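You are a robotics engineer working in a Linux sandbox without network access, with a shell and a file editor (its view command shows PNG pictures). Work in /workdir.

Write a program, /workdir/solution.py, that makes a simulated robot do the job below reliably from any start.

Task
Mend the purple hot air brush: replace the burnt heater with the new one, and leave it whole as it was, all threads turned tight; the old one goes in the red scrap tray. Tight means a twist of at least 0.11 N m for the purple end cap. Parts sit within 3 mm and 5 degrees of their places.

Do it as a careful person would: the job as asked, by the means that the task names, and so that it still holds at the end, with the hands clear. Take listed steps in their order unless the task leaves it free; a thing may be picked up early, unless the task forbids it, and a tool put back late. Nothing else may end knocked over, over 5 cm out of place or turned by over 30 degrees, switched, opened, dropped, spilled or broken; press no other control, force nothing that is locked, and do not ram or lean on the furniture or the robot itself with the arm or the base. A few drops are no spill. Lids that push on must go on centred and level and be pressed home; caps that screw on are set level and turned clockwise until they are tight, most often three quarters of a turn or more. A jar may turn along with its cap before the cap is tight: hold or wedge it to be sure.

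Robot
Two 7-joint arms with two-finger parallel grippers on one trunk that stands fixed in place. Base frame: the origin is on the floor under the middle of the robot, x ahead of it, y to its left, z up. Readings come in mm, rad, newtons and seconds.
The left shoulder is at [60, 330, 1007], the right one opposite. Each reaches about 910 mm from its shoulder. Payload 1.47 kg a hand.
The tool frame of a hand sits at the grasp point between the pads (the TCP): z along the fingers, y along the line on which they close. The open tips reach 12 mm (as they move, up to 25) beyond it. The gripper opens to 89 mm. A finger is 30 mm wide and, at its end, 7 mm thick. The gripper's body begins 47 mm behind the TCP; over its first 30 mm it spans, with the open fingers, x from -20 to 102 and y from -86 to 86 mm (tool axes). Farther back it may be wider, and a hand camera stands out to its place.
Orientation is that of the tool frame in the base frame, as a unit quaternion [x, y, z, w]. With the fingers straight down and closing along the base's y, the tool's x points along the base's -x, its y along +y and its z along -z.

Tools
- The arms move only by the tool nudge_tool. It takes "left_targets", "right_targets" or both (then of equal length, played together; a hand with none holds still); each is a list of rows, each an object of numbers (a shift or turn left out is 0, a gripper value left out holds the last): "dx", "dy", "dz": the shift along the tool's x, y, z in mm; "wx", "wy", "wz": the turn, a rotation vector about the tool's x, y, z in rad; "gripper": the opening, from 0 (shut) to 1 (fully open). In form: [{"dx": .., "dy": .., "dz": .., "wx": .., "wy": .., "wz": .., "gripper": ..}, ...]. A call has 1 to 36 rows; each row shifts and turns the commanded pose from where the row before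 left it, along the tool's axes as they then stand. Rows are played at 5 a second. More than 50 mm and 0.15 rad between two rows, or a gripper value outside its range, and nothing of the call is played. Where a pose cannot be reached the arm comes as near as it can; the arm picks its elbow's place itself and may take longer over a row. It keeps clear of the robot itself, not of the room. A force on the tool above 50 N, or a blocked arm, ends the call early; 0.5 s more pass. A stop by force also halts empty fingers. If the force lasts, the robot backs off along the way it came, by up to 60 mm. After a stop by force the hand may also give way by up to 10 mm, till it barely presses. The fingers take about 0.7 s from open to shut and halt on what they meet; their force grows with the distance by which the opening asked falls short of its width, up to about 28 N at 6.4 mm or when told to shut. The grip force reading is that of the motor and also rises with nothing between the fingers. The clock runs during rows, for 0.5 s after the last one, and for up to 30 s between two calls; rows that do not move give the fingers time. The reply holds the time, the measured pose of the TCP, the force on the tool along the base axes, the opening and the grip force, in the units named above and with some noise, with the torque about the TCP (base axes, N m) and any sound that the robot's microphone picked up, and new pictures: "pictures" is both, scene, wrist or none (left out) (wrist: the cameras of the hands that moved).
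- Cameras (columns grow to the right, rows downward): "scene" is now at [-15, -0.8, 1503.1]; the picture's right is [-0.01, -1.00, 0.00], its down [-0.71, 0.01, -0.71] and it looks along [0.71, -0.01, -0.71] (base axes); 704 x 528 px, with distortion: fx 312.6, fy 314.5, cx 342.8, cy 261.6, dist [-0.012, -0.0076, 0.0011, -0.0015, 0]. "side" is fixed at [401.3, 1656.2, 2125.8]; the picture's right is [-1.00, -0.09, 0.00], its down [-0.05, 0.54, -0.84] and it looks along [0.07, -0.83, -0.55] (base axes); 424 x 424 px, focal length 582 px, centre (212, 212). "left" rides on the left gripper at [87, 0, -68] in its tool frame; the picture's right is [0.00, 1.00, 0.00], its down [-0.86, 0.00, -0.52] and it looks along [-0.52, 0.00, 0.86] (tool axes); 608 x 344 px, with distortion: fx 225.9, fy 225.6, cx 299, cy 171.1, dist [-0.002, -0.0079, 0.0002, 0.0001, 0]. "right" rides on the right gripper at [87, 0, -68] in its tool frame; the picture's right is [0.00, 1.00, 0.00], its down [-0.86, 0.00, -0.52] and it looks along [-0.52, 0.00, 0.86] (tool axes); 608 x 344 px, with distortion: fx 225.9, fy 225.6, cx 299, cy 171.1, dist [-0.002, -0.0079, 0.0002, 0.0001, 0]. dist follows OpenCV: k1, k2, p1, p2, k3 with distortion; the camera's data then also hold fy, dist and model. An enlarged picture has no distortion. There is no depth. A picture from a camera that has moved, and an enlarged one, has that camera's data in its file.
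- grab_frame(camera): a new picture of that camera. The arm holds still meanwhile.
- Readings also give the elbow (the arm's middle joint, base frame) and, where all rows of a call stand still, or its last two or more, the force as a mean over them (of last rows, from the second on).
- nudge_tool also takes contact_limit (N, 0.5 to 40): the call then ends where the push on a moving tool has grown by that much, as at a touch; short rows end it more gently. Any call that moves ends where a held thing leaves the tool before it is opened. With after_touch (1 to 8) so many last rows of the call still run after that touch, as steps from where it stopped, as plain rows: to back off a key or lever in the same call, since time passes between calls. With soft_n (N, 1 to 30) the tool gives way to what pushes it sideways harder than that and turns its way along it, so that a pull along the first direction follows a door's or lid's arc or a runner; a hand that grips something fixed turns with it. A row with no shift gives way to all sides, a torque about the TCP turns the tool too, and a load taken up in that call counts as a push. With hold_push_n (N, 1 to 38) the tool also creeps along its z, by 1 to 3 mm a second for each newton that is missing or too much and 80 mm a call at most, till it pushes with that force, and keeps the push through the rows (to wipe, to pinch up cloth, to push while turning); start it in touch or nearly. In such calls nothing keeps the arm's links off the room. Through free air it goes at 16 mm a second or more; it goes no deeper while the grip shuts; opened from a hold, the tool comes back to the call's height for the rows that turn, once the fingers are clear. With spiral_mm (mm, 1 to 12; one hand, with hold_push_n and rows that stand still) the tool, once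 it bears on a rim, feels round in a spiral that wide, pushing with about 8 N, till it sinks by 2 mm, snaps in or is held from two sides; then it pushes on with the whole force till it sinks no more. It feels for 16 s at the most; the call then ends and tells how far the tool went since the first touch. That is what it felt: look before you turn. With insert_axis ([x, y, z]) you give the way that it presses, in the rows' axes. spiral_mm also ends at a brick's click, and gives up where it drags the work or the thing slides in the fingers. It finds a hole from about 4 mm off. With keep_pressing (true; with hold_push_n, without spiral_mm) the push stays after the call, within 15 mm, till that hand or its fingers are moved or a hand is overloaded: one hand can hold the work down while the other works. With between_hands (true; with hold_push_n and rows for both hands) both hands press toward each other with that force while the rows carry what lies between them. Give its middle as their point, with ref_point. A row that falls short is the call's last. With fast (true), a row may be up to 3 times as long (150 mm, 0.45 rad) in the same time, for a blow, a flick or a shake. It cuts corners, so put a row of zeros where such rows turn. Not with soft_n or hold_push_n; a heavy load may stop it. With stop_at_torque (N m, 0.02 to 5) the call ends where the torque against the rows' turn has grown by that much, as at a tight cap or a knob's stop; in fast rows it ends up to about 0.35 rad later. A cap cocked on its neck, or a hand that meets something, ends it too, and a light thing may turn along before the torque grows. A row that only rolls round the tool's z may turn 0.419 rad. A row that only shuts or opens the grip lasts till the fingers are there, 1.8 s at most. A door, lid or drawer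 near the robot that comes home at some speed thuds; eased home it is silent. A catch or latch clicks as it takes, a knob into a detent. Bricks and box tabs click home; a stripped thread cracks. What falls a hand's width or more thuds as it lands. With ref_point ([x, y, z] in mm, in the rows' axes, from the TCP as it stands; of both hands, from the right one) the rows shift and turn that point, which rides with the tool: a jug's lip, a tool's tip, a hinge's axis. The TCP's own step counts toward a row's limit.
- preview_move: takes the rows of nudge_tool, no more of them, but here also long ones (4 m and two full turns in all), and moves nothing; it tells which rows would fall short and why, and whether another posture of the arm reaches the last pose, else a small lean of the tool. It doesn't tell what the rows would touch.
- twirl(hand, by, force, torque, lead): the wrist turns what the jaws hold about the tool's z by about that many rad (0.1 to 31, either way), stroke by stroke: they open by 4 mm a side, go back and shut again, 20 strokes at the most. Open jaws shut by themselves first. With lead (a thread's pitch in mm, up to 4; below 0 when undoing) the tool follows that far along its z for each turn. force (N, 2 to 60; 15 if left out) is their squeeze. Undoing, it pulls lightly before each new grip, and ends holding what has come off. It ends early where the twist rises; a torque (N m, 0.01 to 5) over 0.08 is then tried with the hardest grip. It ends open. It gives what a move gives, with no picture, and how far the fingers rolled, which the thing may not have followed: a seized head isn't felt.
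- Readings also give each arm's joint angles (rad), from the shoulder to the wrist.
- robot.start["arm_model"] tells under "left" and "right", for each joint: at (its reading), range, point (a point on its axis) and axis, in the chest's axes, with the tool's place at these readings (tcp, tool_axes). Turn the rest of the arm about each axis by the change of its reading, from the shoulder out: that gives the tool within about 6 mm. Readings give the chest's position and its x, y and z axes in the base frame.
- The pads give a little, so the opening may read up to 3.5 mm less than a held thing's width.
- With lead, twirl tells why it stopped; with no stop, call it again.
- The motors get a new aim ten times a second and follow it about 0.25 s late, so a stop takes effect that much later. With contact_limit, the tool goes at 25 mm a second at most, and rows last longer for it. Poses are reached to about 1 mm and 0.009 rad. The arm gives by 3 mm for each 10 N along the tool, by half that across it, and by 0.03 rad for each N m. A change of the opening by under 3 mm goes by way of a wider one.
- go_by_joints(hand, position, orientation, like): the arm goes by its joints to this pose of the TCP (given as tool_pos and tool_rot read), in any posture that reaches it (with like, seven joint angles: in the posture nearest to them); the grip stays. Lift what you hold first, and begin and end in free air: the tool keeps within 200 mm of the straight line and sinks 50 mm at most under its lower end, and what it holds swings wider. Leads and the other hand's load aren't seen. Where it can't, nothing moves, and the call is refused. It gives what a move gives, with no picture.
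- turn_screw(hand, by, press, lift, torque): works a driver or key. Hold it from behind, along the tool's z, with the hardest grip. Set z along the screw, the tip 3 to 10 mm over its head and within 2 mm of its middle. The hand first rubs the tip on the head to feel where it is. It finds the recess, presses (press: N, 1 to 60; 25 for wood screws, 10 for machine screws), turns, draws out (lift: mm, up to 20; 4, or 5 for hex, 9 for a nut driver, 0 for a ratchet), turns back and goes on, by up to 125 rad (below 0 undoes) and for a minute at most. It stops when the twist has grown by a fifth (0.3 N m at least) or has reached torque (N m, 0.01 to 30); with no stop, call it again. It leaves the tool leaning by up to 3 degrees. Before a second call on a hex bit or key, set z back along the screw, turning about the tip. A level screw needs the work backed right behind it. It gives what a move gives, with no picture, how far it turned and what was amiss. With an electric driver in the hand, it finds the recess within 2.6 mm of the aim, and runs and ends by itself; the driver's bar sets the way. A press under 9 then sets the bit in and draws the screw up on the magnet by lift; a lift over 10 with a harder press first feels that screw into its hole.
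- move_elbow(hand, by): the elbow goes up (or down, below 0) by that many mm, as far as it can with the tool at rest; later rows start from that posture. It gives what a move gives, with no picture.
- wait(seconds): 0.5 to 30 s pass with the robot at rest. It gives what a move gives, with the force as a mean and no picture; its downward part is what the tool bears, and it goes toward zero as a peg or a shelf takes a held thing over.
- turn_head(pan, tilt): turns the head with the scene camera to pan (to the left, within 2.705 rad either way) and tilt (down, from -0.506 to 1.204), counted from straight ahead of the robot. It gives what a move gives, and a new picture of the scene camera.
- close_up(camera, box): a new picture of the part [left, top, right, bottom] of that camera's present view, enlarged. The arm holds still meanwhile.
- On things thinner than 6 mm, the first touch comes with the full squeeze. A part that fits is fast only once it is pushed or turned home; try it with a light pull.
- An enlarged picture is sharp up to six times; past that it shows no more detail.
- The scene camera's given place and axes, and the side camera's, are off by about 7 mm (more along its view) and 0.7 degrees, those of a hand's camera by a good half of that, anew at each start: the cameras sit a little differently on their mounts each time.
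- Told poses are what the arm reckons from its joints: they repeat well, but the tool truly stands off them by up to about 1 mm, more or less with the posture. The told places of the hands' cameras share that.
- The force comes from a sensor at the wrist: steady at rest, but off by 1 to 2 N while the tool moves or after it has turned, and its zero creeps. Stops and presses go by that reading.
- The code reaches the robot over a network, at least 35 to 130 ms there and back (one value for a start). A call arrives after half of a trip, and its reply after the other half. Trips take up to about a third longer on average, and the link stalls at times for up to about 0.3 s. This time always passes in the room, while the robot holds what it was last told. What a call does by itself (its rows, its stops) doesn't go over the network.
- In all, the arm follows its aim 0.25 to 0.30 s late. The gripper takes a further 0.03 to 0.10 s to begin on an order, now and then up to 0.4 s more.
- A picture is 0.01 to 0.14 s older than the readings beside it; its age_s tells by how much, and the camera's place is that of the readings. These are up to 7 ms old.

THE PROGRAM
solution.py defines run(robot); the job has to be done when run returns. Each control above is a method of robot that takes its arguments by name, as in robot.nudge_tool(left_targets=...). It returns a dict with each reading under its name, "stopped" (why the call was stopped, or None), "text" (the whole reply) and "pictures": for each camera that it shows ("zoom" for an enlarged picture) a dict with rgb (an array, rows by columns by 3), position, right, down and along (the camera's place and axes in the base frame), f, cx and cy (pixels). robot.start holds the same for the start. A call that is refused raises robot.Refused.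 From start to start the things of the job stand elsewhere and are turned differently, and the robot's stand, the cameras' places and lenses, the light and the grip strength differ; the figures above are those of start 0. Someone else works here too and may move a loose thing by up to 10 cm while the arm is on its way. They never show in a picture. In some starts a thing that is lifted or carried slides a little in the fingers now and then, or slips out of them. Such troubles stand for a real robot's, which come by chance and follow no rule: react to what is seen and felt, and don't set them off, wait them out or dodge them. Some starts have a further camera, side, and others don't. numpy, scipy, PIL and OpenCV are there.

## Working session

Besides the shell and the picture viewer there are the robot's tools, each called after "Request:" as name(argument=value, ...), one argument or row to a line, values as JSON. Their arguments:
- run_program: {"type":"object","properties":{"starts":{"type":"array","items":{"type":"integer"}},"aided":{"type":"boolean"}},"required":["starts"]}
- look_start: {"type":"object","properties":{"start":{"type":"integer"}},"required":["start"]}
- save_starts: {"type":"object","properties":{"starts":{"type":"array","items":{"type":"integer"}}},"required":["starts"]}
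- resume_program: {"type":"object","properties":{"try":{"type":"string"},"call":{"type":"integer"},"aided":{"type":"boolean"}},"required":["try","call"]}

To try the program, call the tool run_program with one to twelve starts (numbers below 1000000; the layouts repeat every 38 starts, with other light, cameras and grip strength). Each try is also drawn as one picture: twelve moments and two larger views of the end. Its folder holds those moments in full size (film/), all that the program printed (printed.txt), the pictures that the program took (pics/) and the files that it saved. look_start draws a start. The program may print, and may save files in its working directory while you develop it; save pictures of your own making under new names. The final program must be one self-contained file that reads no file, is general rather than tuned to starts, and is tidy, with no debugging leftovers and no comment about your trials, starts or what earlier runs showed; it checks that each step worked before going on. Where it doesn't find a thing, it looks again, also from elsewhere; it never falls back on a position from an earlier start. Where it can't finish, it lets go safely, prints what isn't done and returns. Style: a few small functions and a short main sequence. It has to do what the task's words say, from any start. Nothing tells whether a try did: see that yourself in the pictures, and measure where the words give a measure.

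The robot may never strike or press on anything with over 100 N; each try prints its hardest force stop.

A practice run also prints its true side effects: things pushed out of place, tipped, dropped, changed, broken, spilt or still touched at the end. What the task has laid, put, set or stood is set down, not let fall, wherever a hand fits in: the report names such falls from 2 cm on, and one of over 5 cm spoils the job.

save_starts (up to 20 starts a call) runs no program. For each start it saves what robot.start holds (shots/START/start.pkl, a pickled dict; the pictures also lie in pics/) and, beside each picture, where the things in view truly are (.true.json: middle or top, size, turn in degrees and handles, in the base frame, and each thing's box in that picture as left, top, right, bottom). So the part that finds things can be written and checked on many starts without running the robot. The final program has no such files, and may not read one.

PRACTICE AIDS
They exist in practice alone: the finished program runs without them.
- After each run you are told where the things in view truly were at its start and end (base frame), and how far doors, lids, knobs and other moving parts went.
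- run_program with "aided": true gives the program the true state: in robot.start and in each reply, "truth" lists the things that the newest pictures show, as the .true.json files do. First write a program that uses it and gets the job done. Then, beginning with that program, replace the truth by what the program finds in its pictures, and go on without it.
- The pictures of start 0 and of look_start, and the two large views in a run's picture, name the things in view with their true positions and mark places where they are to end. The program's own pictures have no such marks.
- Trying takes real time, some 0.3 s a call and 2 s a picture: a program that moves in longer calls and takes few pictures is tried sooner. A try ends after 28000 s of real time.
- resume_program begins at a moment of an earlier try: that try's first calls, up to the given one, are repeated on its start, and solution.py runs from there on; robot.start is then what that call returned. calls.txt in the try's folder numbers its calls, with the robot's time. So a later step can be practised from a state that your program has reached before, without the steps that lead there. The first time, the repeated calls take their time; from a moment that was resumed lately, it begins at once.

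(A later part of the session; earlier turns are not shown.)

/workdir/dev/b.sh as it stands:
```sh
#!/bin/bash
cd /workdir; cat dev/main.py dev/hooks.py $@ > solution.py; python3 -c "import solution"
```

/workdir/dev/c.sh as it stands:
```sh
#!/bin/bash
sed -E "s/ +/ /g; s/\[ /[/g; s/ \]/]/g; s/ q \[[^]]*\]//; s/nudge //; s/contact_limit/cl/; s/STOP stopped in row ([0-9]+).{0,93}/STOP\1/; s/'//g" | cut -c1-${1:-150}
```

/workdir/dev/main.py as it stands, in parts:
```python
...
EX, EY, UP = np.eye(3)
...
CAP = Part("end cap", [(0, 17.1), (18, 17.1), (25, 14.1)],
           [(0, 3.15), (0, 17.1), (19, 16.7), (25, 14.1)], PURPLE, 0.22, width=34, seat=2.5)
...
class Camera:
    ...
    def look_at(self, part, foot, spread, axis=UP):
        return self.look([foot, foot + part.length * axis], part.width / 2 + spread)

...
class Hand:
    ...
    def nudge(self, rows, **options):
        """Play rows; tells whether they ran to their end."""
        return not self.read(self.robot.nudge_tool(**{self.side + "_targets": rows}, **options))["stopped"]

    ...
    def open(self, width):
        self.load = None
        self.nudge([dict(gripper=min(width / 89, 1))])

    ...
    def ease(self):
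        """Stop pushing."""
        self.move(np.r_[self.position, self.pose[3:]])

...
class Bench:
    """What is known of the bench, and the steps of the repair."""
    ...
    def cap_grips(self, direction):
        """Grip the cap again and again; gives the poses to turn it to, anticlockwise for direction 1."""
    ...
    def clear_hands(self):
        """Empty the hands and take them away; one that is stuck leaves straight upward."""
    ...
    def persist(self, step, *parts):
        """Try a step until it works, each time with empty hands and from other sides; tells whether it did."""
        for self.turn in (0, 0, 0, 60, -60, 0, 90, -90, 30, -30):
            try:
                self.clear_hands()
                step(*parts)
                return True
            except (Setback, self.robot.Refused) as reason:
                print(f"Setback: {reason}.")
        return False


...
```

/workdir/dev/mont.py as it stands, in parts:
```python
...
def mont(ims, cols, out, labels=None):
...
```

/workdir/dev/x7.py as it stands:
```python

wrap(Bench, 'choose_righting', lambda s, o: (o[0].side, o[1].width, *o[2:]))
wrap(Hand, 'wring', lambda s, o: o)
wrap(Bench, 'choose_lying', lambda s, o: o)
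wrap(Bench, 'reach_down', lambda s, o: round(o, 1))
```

Request:
run_program(
  starts=[584,582,619],
  aided=true,
)

```text
start 584: the program ran to its end; ended at 375 s after 192 calls; force stops 0; side effects: none; picture: runs/046_start584/film.png
truly, at the start (base frame, mm): bristle barrel middle [520.0, 40.0, 924.0], turned -90.0 degrees; new heater middle [515.0, -35.0, 800.0], turned -158.0 degrees; purple end cap middle [520.0, 40.0, 987.0], turned -90.0 degrees; scrap top [625.0, -180.0, 766.0], turned -90.0 degrees; purple brush handle middle [519.0, 40.0, 872.0], turned -90.0 degrees
truly, at the end (base frame, mm): bristle barrel middle [521.0, 39.0, 929.0], turned -90.0 degrees; new heater middle [515.0, -35.0, 800.0], turned -158.0 degrees; purple end cap middle [521.0, 39.0, 992.0], turned 21.0 degrees; scrap top [625.0, -180.0, 766.0], turned -90.0 degrees; purple brush handle middle [519.0, 40.0, 877.0], turned -90.0 degrees; brush repair board middle [570.0, 40.0, 777.0], turned -90.0 degrees; red scrap tray middle [625.0, -180.0, 777.0], turned -90.0 degrees; brush leaflet middle [578.0, -563.0, 883.0], turned -83.0 degrees

start 582: the program ran to its end; ended at 373 s after 193 calls; force stops 0; side effects: none; picture: runs/046_start582/film.png
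truly, at the start (base frame, mm): bristle barrel middle [620.0, 190.0, 924.0], turned -90.0 degrees; new heater middle [546.0, -1.0, 800.0], turned 136.0 degrees; purple end cap middle [620.0, 190.0, 987.0], turned -90.0 degrees; scrap top [665.0, 10.0, 766.0], turned -140.0 degrees
truly, at the end (base frame, mm): bristle barrel middle [621.0, 189.0, 929.0], turned -90.0 degrees; new heater middle [546.0, -1.0, 800.0], turned 136.0 degrees; purple end cap middle [622.0, 188.0, 992.0], turned 23.0 degrees; scrap top [665.0, 10.0, 766.0], turned -140.0 degrees; purple brush handle middle [620.0, 189.0, 877.0], turned -90.0 degrees; brush repair board middle [670.0, 190.0, 777.0], turned -90.0 degrees; red scrap tray middle [665.0, 10.0, 777.0], turned -140.0 degrees

start 619: the program ran to its end; ended at 388 s after 197 calls; force stops 0; side effects: none; picture: runs/046_start619/film.png
truly, at the start (base frame, mm): bristle barrel middle [670.0, 190.0, 924.0], turned -90.0 degrees; new heater middle [667.0, 258.0, 800.0], turned -45.0 degrees; purple end cap middle [670.0, 190.0, 987.0], turned -90.0 degrees; scrap top [775.0, -30.0, 766.0], turned -90.0 degrees
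truly, at the end (base frame, mm): bristle barrel middle [671.0, 190.0, 929.0], turned -90.0 degrees; new heater middle [667.0, 258.0, 800.0], turned -45.0 degrees; purple end cap middle [672.0, 190.0, 992.0], turned 23.0 degrees; scrap top [775.0, -30.0, 766.0], turned -90.0 degrees; purple brush handle middle [670.0, 190.0, 878.0], turned -90.0 degrees; brush repair board middle [720.0, 190.0, 777.0], turned -90.0 degrees; red scrap tray middle [775.0, -30.0, 777.0], turned -90.0 degrees
```

```bash
cd /workdir; cp dev/main.py solution.py; for d in runs/046_*; do echo == $d; grep -E "^(Setback|CRASH)" $d/printed.txt | sed 's/Setback: //; s/brush handle/h/; s/end cap/c/; s/\.0//g' | dev/c.sh 130; done
```

```text
== runs/046_start582
begin 55.6 {c: ([620, 190, 987], 0)}
off 141.2 {c: ([578, 370, 774], 0), h: ([619, 190, 876], 0)}
on 281.6 {c: ([620, 189, 992], 0), h: ([619, 190, 878], 0)}
push 2 True [621. 190.3 1029.3] [0. 0.3 0.5]
 294.2 {c: ([620, 189, 992], 0), h: ([619, 190, 878], 0)}
push 6 True [621.9 190.5 1029.7] [0. -0.3 0.8]
 298.5 {c: ([621, 189, 992], 0), h: ([619, 190, 878], 0)}
push 10 True [621.2 190.1 1029.8] [-0.9 0.1 0.5]
 303.9 {c: ([621, 189, 992], 0), h: ([619, 190, 878], 0)}
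push 15 True [621.5 190.3 1029.9] [-0.5 -0.4 1.]
 310.4 {c: ([622, 188, 992], 1), h: ([620, 189, 878], 1)}
push 20 True [621.7 190.5 1030.] [0.3 -0.1 0.2]
 318.1 {c: ([623, 187, 992], 1), h: ([620, 189, 878], 1)}
push 25 True [620.9 190.5 1029.8] [-0.1 0.3 1.]
 326.8 {c: ([624, 187, 992], 1), h: ([620, 189, 878], 1)}
push 32 False [621.5 190.4 1029.5] [-5.4 1.3 33.7]
 340.4 {c: ([622, 188, 992], 1), h: ([620, 189, 877], 1)}
later 372.6 {c: ([622, 188, 992], 1), h: ([620, 189, 877], 1)}
== runs/046_start584
begin 60 {c: ([520, 40, 987], 0)}
off 147.7 {c: ([479, 272, 774], 0), h: ([519, 40, 876], 0)}
on 285.7 {c: ([520, 41, 992], 0), h: ([519, 40, 878], 0)}
push 2 True [519.9 40.6 1028.9] [0.1 0.2 0.5]
 298.6 {c: ([520, 41, 992], 0), h: ([519, 40, 878], 0)}
push 6 True [519.8 41.1 1028.7] [0.1 0. 0.5]
 302.8 {c: ([520, 40, 992], 0), h: ([519, 40, 878], 0)}
push 10 True [520.5 40.6 1029.2] [-0.3 0. 0.6]
 308.1 {c: ([521, 40, 992], 0), h: ([519, 40, 878], 0)}
push 15 True [520.2 40.8 1029.4] [0.2 0.2 0.7]
 314.3 {c: ([521, 39, 992], 1), h: ([519, 40, 878], 1)}
push 20 True [520.1 41.4 1029.2] [-0.2 0.5 0.8]
 321.6 {c: ([523, 38, 992], 1), h: ([520, 39, 878], 1)}
push 25 True [520.2 40.5 1029.1] [0.1 0.2 0.7]
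 329.9 {c: ([523, 37, 992], 1), h: ([520, 39, 878], 1)}
push 32 False [520.3 41. 1028.7] [-8.5 5.3 36.]
 343.8 {c: ([521, 39, 992], 1), h: ([519, 40, 877], 1)}
later 375.2 {c: ([521, 39, 992], 1), h: ([519, 40, 877], 1)}
== runs/046_start619
begin 59.6 {c: ([670, 190, 987], 0)}
off 148.8 {c: ([633, 369, 774], 0), h: ([669, 190, 876], 0)}
on 293.4 {c: ([671, 192, 992], 0), h: ([669, 191, 878], 0)}
push 2 True [672.2 194.2 1030.6] [0. 0. 0.5]
 306.7 {c: ([671, 191, 993], 0), h: ([669, 191, 878], 0)}
push 6 True [671. 192.9 1030.5] [-0.1 -0.1 0.5]
 311.4 {c: ([671, 191, 993], 0), h: ([669, 191, 878], 0)}
push 10 True [672.5 194. 1030.7] [-0.2 -0.1 1.2]
 317.1 {c: ([671, 191, 993], 0), h: ([669, 190, 878], 0)}
push 15 True [671.9 193.9 1030.7] [-0.1 0.1 0.5]
 324.1 {c: ([671, 191, 993], 1), h: ([669, 190, 878], 1)}
push 20 True [672. 193.6 1030.5] [-0.5 0.3 0.8]
 332.4 {c: ([672, 191, 993], 1), h: ([670, 190, 878], 1)}
push 25 True [672. 193.6 1030.6] [-0.6 0.2 0.8]
 341.6 {c: ([673, 191, 992], 1), h: ([670, 190, 878], 1)}
push 32 False [671.8 193.8 1030.] [-1.9 0.4 30.4]
 355.6 {c: ([672, 190, 992], 1), h: ([670, 190, 878], 1)}
later 387.4 {c: ([672, 190, 992], 1), h: ([670, 190, 878], 1)}
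```

```bash
cd /workdir; grep -E " 28[3-6]\.[0-9] s" runs/046_start584/calls.txt; cat > dev/x11.py <<'E'

def _run(robot):
    b = Bench(robot); b.persist(b.survey)
    hand = b.main
    def show(tag):
        t = b.head.look_at(CAP, b.rod - 100 * UP, 150).picture['truth']
        print('Setback:', tag, NOW[0], {k[7:]: (v['centre'], v['tilt'], v['yaw']) for k, v in t.items() if k.startswith('purple')})
    radius = {5: 1.5, 6: 3}.get(int(b.rod[0] + 40) // 100, 5)
    b.persist(b.take_off, CAP); b.persist(b.put_on, CAP); show('on')
    grips = b.cap_grips(-1)
    for push in (10, 20, 20, 30, 30):
        next(grips)
        angle = np.linspace(0, 8 * np.pi, 37)
        path = radius * np.minimum(1, np.minimum(angle, angle[::-1]) / 2)[:, None] * np.c_[np.cos(angle), np.sin(angle)]
        hand.nudge([dict(dx=float(x), dy=float(y)) for x, y in np.diff(path, axis=0)], hold_push_n=push)
        print('Setback: push', push, radius, hand.position, hand.force)
        hand.aim = hand.unloaded, hand.axes
        hand.ease(); show('   ')
    hand.open(50); b.clear_hands(); show('end')
E
dev/b.sh dev/x7.py dev/x11.py
```

```text
157 283.1 s nudge_tool
158 283.9 s nudge_tool
159 284.7 s nudge_tool
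160 285.7 s nudge_tool
161 285.8 s close_up
```

Request:
run_program(
  starts=[584,582,619],
  aided=true,
)

```text
start 584: the program ran to its end; ended at 362 s after 205 calls; force stops 0; side effects: none; picture: runs/047_start584/film.png
truly, at the start (base frame, mm): bristle barrel middle [520.0, 40.0, 924.0], turned -90.0 degrees; new heater middle [515.0, -35.0, 800.0], turned -158.0 degrees; purple end cap middle [520.0, 40.0, 987.0], turned -90.0 degrees; scrap top [625.0, -180.0, 766.0], turned -90.0 degrees; purple brush handle middle [519.0, 40.0, 872.0], turned -90.0 degrees
truly, at the end (base frame, mm): bristle barrel middle [520.0, 39.0, 928.0], turned -90.0 degrees; new heater middle [515.0, -35.0, 800.0], turned -158.0 degrees; purple end cap middle [521.0, 39.0, 991.0], turned 22.0 degrees; scrap top [625.0, -180.0, 766.0], turned -90.0 degrees; brush leaflet middle [578.0, -563.0, 883.0], turned -83.0 degrees

start 582: the program ran to its end; ended at 364 s after 205 calls; force stops 0; side effects: none; picture: runs/047_start582/film.png
truly, at the start (base frame, mm): bristle barrel middle [620.0, 190.0, 924.0], turned -90.0 degrees; new heater middle [546.0, -1.0, 800.0], turned 136.0 degrees; purple end cap middle [620.0, 190.0, 987.0], turned -90.0 degrees; scrap top [665.0, 10.0, 766.0], turned -140.0 degrees
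truly, at the end (base frame, mm): bristle barrel middle [620.0, 190.0, 929.0], turned -91.0 degrees; new heater middle [546.0, -1.0, 800.0], turned 136.0 degrees; purple end cap middle [619.0, 191.0, 991.0], turned 21.0 degrees; scrap top [665.0, 10.0, 766.0], turned -140.0 degrees

start 619: the program ran to its end; ended at 378 s after 211 calls; force stops 0; side effects: none; picture: runs/047_start619/film.png
truly, at the start (base frame, mm): bristle barrel middle [670.0, 190.0, 924.0], turned -90.0 degrees; new heater middle [667.0, 258.0, 800.0], turned -45.0 degrees; purple end cap middle [670.0, 190.0, 987.0], turned -90.0 degrees; scrap top [775.0, -30.0, 766.0], turned -90.0 degrees
truly, at the end (base frame, mm): bristle barrel middle [671.0, 193.0, 929.0], turned -90.0 degrees; new heater middle [667.0, 258.0, 800.0], turned -45.0 degrees; purple end cap middle [671.0, 195.0, 991.0], turned 22.0 degrees; scrap top [775.0, -30.0, 766.0], turned -90.0 degrees
```

```bash
cd /workdir; cp dev/main.py solution.py; for d in runs/047_*; do echo == $d; grep -E -A6 "^(CRASH)" $d/printed.txt; grep -E "^(Setback)" $d/printed.txt | sed 's/Setback: //; s/brush handle/h/; s/end cap/c/; s/\.0//g' | dev/c.sh 130; done
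```

```text
== runs/047_start582
on 284.7 {c: ([620, 190, 992], 0, 22), h: ([619, 190, 878], 0, -91)}
push 10 3 [621.3 191.4 1009.8] [0.9 1.5 10.1]
 305.4 {c: ([622, 192, 992], 1, 22), h: ([620, 191, 878], 1, -91)}
push 20 3 [623.7 191.2 1007.5] [0.2 1.6 20.]
 317.7 {c: ([623, 192, 992], 1, 22), h: ([620, 191, 878], 1, -91)}
push 20 3 [622.4 190.5 1008.1] [1. 1.4 19.9]
 329.5 {c: ([622, 191, 992], 1, 21), h: ([620, 191, 877], 1, -91)}
push 30 3 [624.3 190.6 1003.] [-2.2 1.5 30.5]
 341.4 {c: ([622, 192, 991], 1, 21), h: ([620, 191, 877], 1, -90)}
push 30 3 [622.7 187.8 1002.7] [-1.8 2. 30.9]
 354 {c: ([620, 190, 991], 0, 21), h: ([619, 190, 876], 0, -91)}
end 364.3 {c: ([619, 191, 991], 0, 21)}
== runs/047_start584
on 280.8 {c: ([520, 40, 992], 0, 21), h: ([519, 40, 878], 0, -91)}
push 10 1.5 [521.7 39.4 1008.8] [-1.2 -0.2 10.2]
 302 {c: ([521, 40, 992], 0, 21), h: ([519, 40, 878], 0, -90)}
push 20 1.5 [521.8 39.4 1007.] [-0.7 0.1 20.6]
 314.4 {c: ([521, 39, 992], 1, 21), h: ([519, 39, 878], 1, -90)}
push 20 1.5 [523.3 38.3 1007.4] [-0.8 -0.1 19.7]
 326.7 {c: ([522, 38, 992], 1, 21), h: ([520, 39, 877], 1, -90)}
push 30 1.5 [522.9 37.2 1002.6] [-3.4 0.8 30.2]
 339.2 {c: ([521, 38, 991], 1, 22), h: ([519, 39, 877], 1, -90)}
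push 30 1.5 [523.1 37.9 1002.4] [-4. 1.1 30.6]
 352.4 {c: ([521, 38, 991], 1, 22), h: ([519, 39, 876], 1, -90)}
end 362.1 {c: ([521, 39, 991], 0, 22)}
== runs/047_start619
on 292.3 {c: ([670, 192, 992], 1, 23), h: ([669, 191, 878], 1, -91)}
push 10 5 [672.2 194. 1009.] [-0.2 1.5 10.5]
 314.1 {c: ([673, 194, 993], 1, 23), h: ([670, 192, 878], 1, -90)}
push 20 5 [671.9 193.5 1003.7] [-2.4 1.9 20.5]
 328.3 {c: ([671, 193, 992], 1, 23), h: ([669, 191, 878], 1, -90)}
push 20 5 [672.7 195.3 1004.2] [-3.3 0.6 21.]
 341.4 {c: ([672, 195, 992], 1, 23), h: ([670, 192, 878], 1, -90)}
push 30 5 [673.5 193. 1002.6] [-3.3 0.2 30.]
 353.9 {c: ([671, 195, 992], 1, 22), h: ([670, 192, 877], 1, -90)}
push 30 5 [673.6 193.9 1002.4] [-3.6 -0.3 30.6]
 367.6 {c: ([671, 195, 991], 1, 22), h: ([670, 192, 877], 1, -90)}
end 377.5 {c: ([671, 195, 991], 1, 22)}
```

```bash
cd /workdir; cmp solution.py runs/045_start28/solution.py && echo "solution.py = validated file"; cat > dev/t36.py <<'E'
import sys,glob,cv2,numpy as np
sys.path.insert(0,'/workdir/dev'); from mont import mont
ims=[];L=[]
for d in sorted(glob.glob(f'/workdir/runs/{sys.argv[1]}_*')):
    im=cv2.imread(sorted(glob.glob(d+'/film/*.png'))[-1]); k=im.shape[1]/704
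    im=im[int(165*k):int(365*k),int(215*k):int(435*k)]
    ims.append(cv2.resize(im,(374,340),interpolation=cv2.INTER_CUBIC)); L.append(d[-7:])
mont(ims,4,'/workdir/dev/m.png',L)
E
python3 dev/t36.py 045; grep -h -A3 "r wring" runs/04[234]_*/printed.txt | grep "r wring" | awk '$3>0.16{print $3}' | sort -n | sed -n '1p;$p;$='
```

```text
solution.py = validated file
0.17
0.31
36
```

View /workdir/dev/m.png

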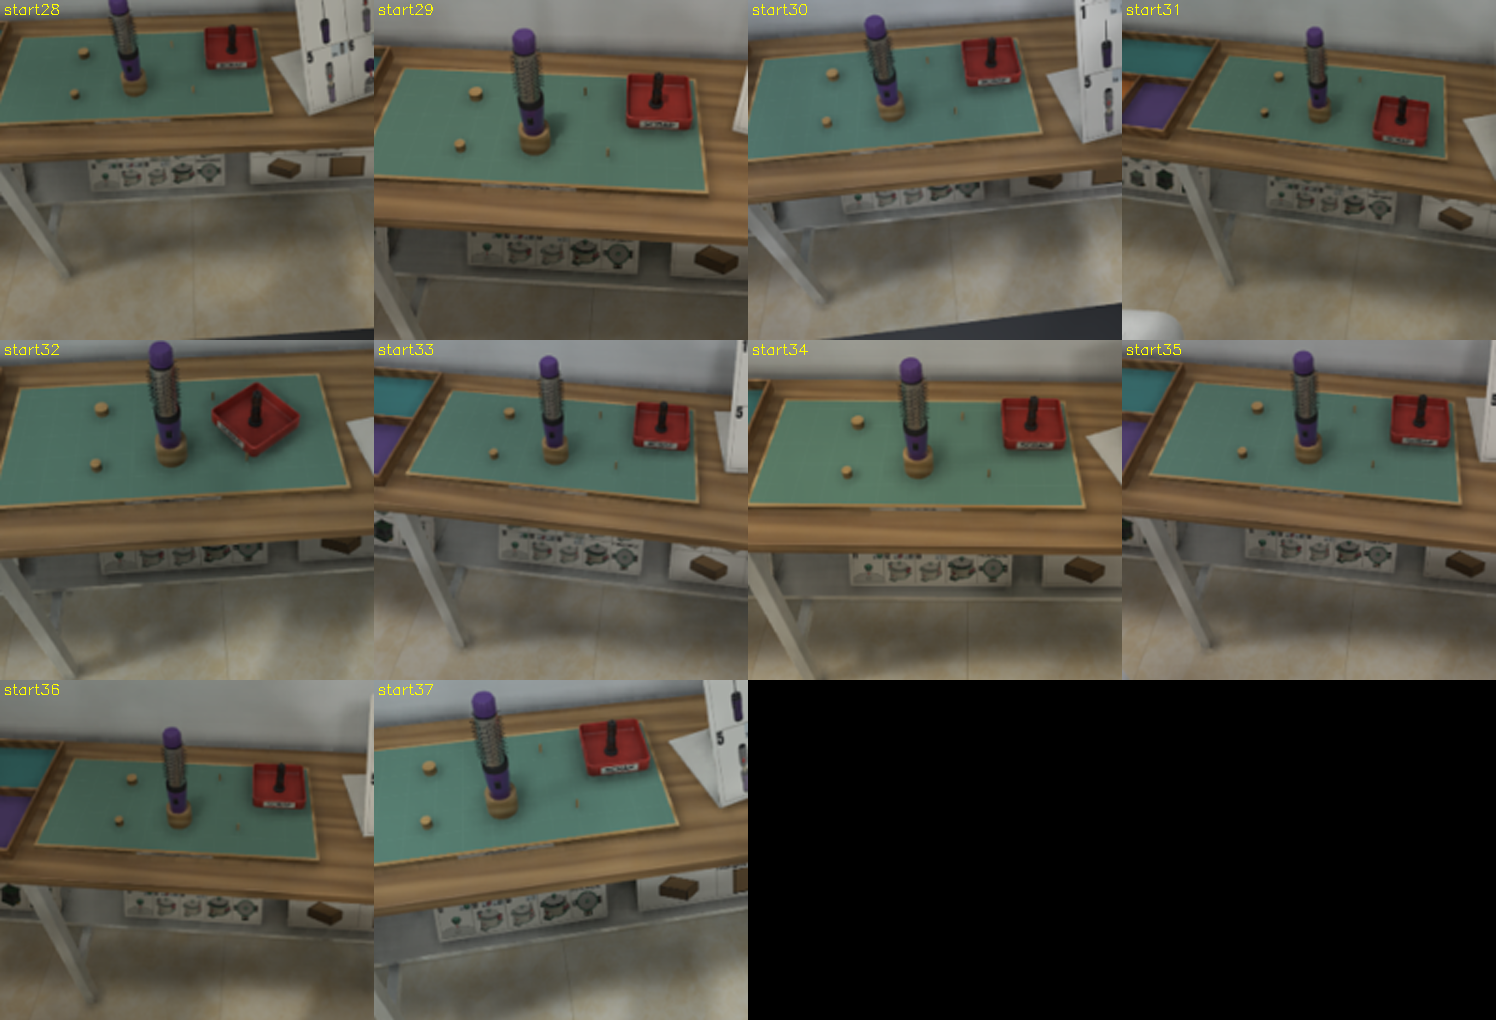

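Request:
run_program(
  starts=[66,67,68,69,70,71,72,73,74,75],
)

```text
start 66: the program ran to its end; ended at 915 s after 501 calls; force stops 0; side effects: none; picture: runs/048_start66/film.png
truly, at the start (base frame, mm): bristle barrel middle [670.0, 140.0, 924.0], turned -90.0 degrees; new heater middle [526.0, 174.0, 760.0], turned 86.0 degrees; purple end cap middle [670.0, 140.0, 987.0], turned -90.0 degrees; scrap top [775.0, -80.0, 766.0], turned -90.0 degrees
truly, at the end (base frame, mm): bristle barrel middle [668.0, 138.0, 931.0], turned -81.0 degrees; new heater middle [669.0, 139.0, 919.0], turned 133.0 degrees; purple end cap middle [668.0, 139.0, 993.0], turned 30.0 degrees; burnt heater middle [784.0, -82.0, 804.0], turned -170.0 degrees; scrap top [775.0, -80.0, 766.0], turned -90.0 degrees
Setback: the air diffuser slipped out of the fingers.
The brush is mended.

start 67: the program ran to its end; ended at 739 s after 412 calls; force stops 0; side effects: none; picture: runs/048_start67/film.png
truly, at the start (base frame, mm): bristle barrel middle [620.0, 140.0, 924.0], turned -90.0 degrees; new heater middle [706.0, 176.0, 800.0], turned 39.0 degrees; purple end cap middle [620.0, 140.0, 987.0], turned -90.0 degrees; scrap top [725.0, -80.0, 766.0], turned -90.0 degrees; purple brush handle middle [619.0, 140.0, 872.0], turned -90.0 degrees
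truly, at the end (base frame, mm): bristle barrel middle [621.0, 139.0, 930.0], turned -91.0 degrees; new heater middle [620.0, 140.0, 919.0], turned 98.0 degrees; purple end cap middle [620.0, 140.0, 993.0], turned 25.0 degrees; burnt heater middle [729.0, -80.0, 804.0], turned 163.0 degrees; scrap top [725.0, -80.0, 766.0], turned -90.0 degrees
The brush is mended.

start 68: the program ran to its end; ended at 795 s after 420 calls; force stops 0; side effects: none; picture: runs/048_start68/film.png
truly, at the start (base frame, mm): bristle barrel middle [570.0, 90.0, 924.0], turned -90.0 degrees; new heater middle [535.0, 0.0, 800.0], turned 165.0 degrees; purple end cap middle [570.0, 90.0, 987.0], turned -90.0 degrees; scrap top [675.0, -130.0, 766.0], turned -90.0 degrees
truly, at the end (base frame, mm): bristle barrel middle [569.0, 90.0, 931.0], turned -90.0 degrees; new heater middle [570.0, 90.0, 919.0], turned 155.0 degrees; purple end cap middle [570.0, 90.0, 993.0], turned 23.0 degrees; burnt heater middle [679.0, -129.0, 804.0], turned 165.0 degrees; scrap top [675.0, -130.0, 766.0], turned -90.0 degrees; brush leaflet middle [583.0, -477.0, 883.0], turned -80.0 degrees
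The brush is mended.

start 69: the program ran to its end; ended at 768 s after 425 calls; force stops 0; side effects: none; picture: runs/048_start69/film.png
truly, at the start (base frame, mm): bristle barrel middle [670.0, 190.0, 924.0], turned -90.0 degrees; new heater middle [668.0, 270.0, 800.0], turned 78.0 degrees; purple end cap middle [670.0, 190.0, 987.0], turned -90.0 degrees; scrap top [667.0, -4.0, 766.0], turned -93.0 degrees
truly, at the end (base frame, mm): bristle barrel middle [670.0, 190.0, 931.0], turned -91.0 degrees; new heater middle [670.0, 190.0, 919.0], turned 88.0 degrees; purple end cap middle [671.0, 191.0, 993.0], turned 24.0 degrees; burnt heater middle [666.0, -1.0, 804.0], turned -145.0 degrees; scrap top [667.0, -4.0, 766.0], turned -93.0 degrees
The brush is mended.

start 70: the program ran to its end; ended at 749 s after 413 calls; force stops 0; side effects: none; picture: runs/048_start70/film.png
truly, at the start (base frame, mm): bristle barrel middle [570.0, 40.0, 924.0], turned -90.0 degrees; new heater middle [466.0, -50.0, 788.0], turned 20.0 degrees; purple end cap middle [570.0, 40.0, 987.0], turned -90.0 degrees; scrap top [632.0, -114.0, 766.0], turned -144.0 degrees; purple brush handle middle [569.0, 40.0, 872.0], turned -90.0 degrees
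truly, at the end (base frame, mm): bristle barrel middle [570.0, 39.0, 931.0], turned -90.0 degrees; new heater middle [570.0, 39.0, 919.0], turned 19.0 degrees; purple end cap middle [570.0, 39.0, 993.0], turned 25.0 degrees; burnt heater middle [634.0, -117.0, 804.0], turned -120.0 degrees; scrap top [632.0, -114.0, 766.0], turned -144.0 degrees; brush leaflet middle [573.0, -511.0, 883.0], turned -81.0 degrees
The brush is mended.

start 71: the program ran to its end; ended at 766 s after 420 calls; force stops 0; side effects: none; picture: runs/048_start71/film.png
truly, at the start (base frame, mm): bristle barrel middle [670.0, 190.0, 924.0], turned -90.0 degrees; new heater middle [621.0, -25.0, 800.0], turned 81.0 degrees; purple end cap middle [670.0, 190.0, 987.0], turned -90.0 degrees; scrap top [775.0, -30.0, 766.0], turned -90.0 degrees
truly, at the end (base frame, mm): bristle barrel middle [670.0, 191.0, 931.0], turned -91.0 degrees; new heater middle [670.0, 190.0, 919.0], turned 81.0 degrees; purple end cap middle [670.0, 190.0, 993.0], turned 22.0 degrees; burnt heater middle [771.0, -25.0, 804.0], turned -170.0 degrees; scrap top [775.0, -30.0, 766.0], turned -90.0 degrees
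The brush is mended.

start 72: the program ran to its end; ended at 787 s after 425 calls; force stops 0; side effects: none; picture: runs/048_start72/film.png
truly, at the start (base frame, mm): bristle barrel middle [620.0, 90.0, 924.0], turned -90.0 degrees; new heater middle [599.0, -75.0, 800.0], turned 113.0 degrees; purple end cap middle [620.0, 90.0, 987.0], turned -90.0 degrees; scrap top [725.0, -130.0, 766.0], turned -90.0 degrees
truly, at the end (base frame, mm): bristle barrel middle [619.0, 91.0, 931.0], turned -91.0 degrees; new heater middle [619.0, 91.0, 919.0], turned 113.0 degrees; purple end cap middle [619.0, 91.0, 993.0], turned 19.0 degrees; burnt heater middle [732.0, -135.0, 804.0], turned 175.0 degrees; scrap top [725.0, -130.0, 766.0], turned -90.0 degrees
The brush is mended.

start 73: the program ran to its end; ended at 770 s after 423 calls; force stops 0; side effects: none; picture: runs/048_start73/film.png
truly, at the start (base frame, mm): bristle barrel middle [620.0, 140.0, 924.0], turned -90.0 degrees; new heater middle [548.0, 125.0, 800.0], turned -96.0 degrees; purple end cap middle [620.0, 140.0, 987.0], turned -90.0 degrees; scrap top [725.0, -80.0, 766.0], turned -90.0 degrees
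truly, at the end (base frame, mm): bristle barrel middle [620.0, 141.0, 931.0], turned -90.0 degrees; new heater middle [621.0, 141.0, 919.0], turned -96.0 degrees; purple end cap middle [622.0, 142.0, 993.0], turned 27.0 degrees; burnt heater middle [723.0, -83.0, 804.0], turned 175.0 degrees; scrap top [725.0, -80.0, 766.0], turned -90.0 degrees
The brush is mended.

start 74: the program ran to its end; ended at 760 s after 422 calls; force stops 0; side effects: none; picture: runs/048_start74/film.png
truly, at the start (base frame, mm): bristle barrel middle [620.0, 140.0, 924.0], turned -90.0 degrees; new heater middle [667.0, 39.0, 800.0], turned 116.0 degrees; purple end cap middle [620.0, 140.0, 987.0], turned -90.0 degrees; scrap top [725.0, -80.0, 766.0], turned -90.0 degrees
truly, at the end (base frame, mm): bristle barrel middle [621.0, 141.0, 931.0], turned -91.0 degrees; new heater middle [621.0, 141.0, 919.0], turned 116.0 degrees; purple end cap middle [621.0, 141.0, 993.0], turned 23.0 degrees; burnt heater middle [721.0, -80.0, 804.0], turned 170.0 degrees; scrap top [725.0, -80.0, 766.0], turned -90.0 degrees
The brush is mended.

start 75: the program ran to its end; ended at 802 s after 422 calls; force stops 0; side effects: none; picture: runs/048_start75/film.png
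truly, at the start (base frame, mm): bristle barrel middle [620.0, 40.0, 924.0], turned -90.0 degrees; new heater middle [621.0, -66.0, 800.0], turned -49.0 degrees; purple end cap middle [620.0, 40.0, 987.0], turned -90.0 degrees; scrap top [725.0, -180.0, 766.0], turned -90.0 degrees; purple brush handle middle [619.0, 40.0, 872.0], turned -90.0 degrees
truly, at the end (base frame, mm): bristle barrel middle [620.0, 41.0, 931.0], turned -90.0 degrees; new heater middle [620.0, 40.0, 919.0], turned -49.0 degrees; purple end cap middle [620.0, 41.0, 993.0], turned 23.0 degrees; burnt heater middle [724.0, -185.0, 804.0], turned -165.0 degrees; scrap top [725.0, -180.0, 766.0], turned -90.0 degrees
The brush is mended.
```

```bash
cd /workdir; sed -i 's/int(165\*k):int(365\*k)/int(130*k):int(330*k)/' dev/t36.py; python3 dev/t36.py 048; cmp solution.py runs/048_start66/solution.py && cmp solution.py dev/main.py && echo "final file in place"; python3 - <<'E'
import glob,cv2,sys
sys.path.insert(0,'/workdir/dev'); from mont import mont
fs=sorted(glob.glob('/workdir/runs/045_start32/pics/*.png'))[-25:-9]
mont([cv2.resize(cv2.imread(f),(340,192),interpolation=cv2.INTER_AREA) for f in fs],4,'/workdir/dev/m1.png',[f.split('/')[-1][:3] for f in fs])
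E
```

```text
final file in place
```

View /workdir/dev/m.png

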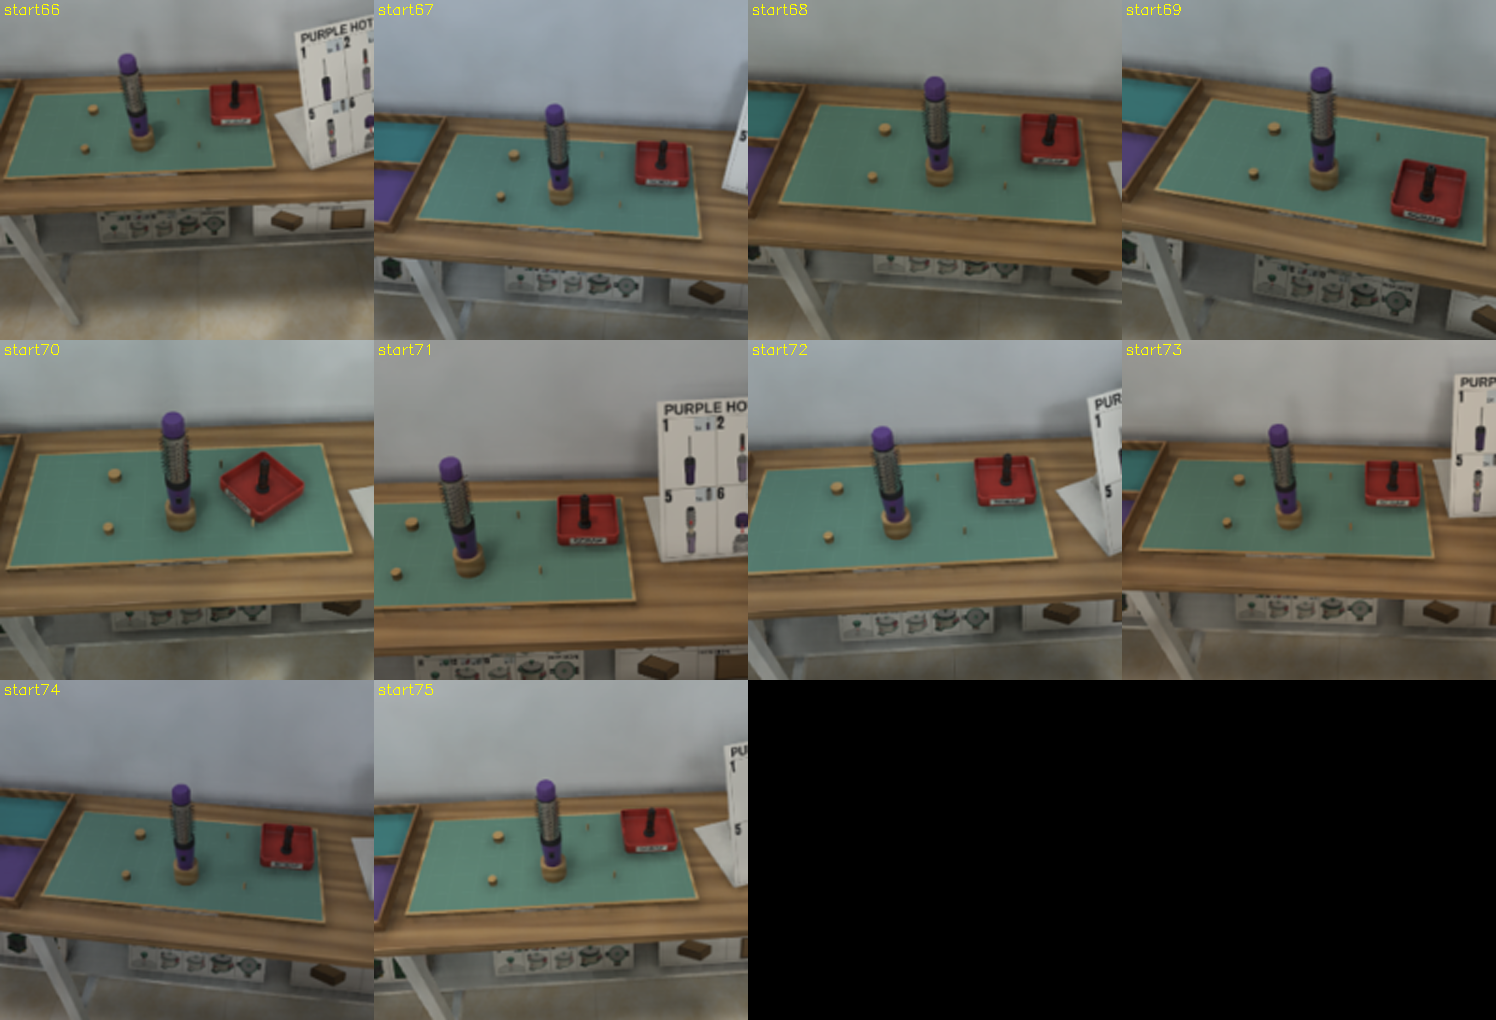

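View /workdir/dev/m1.png

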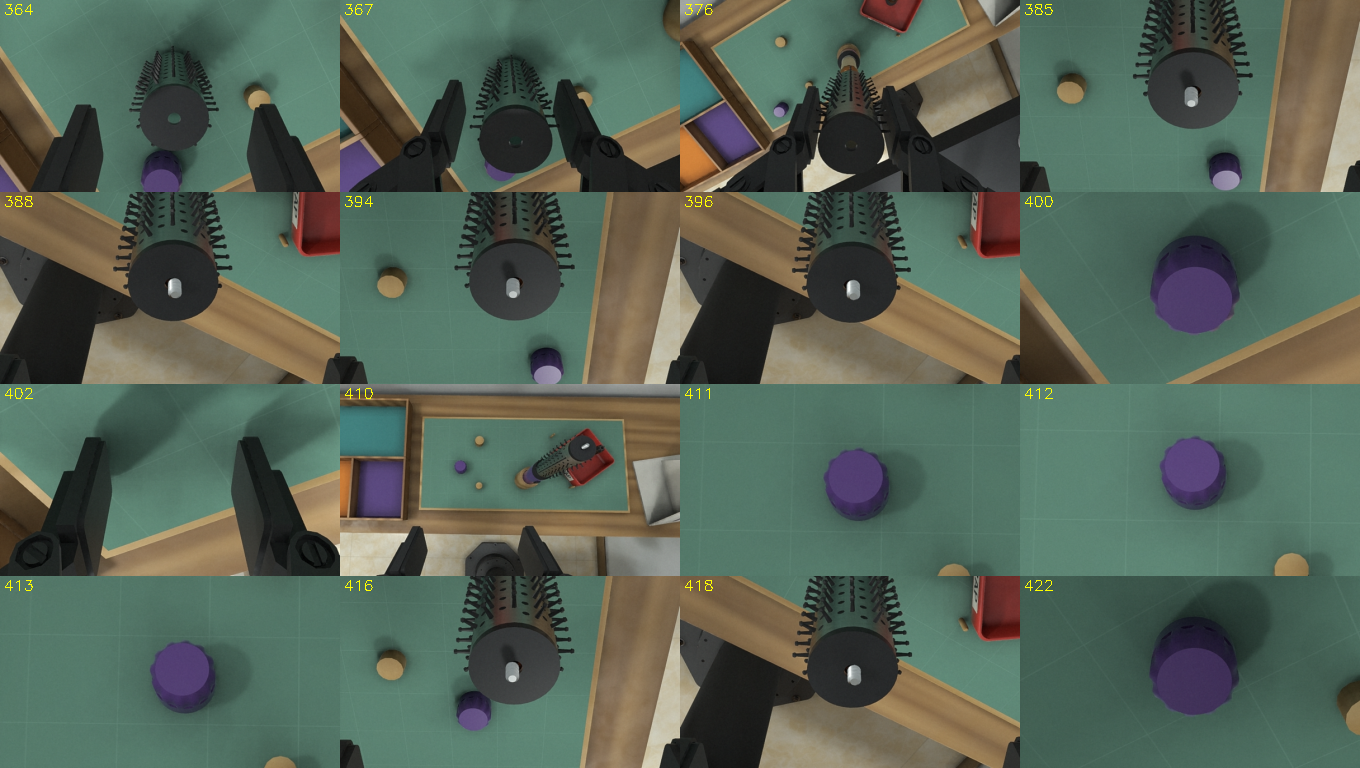

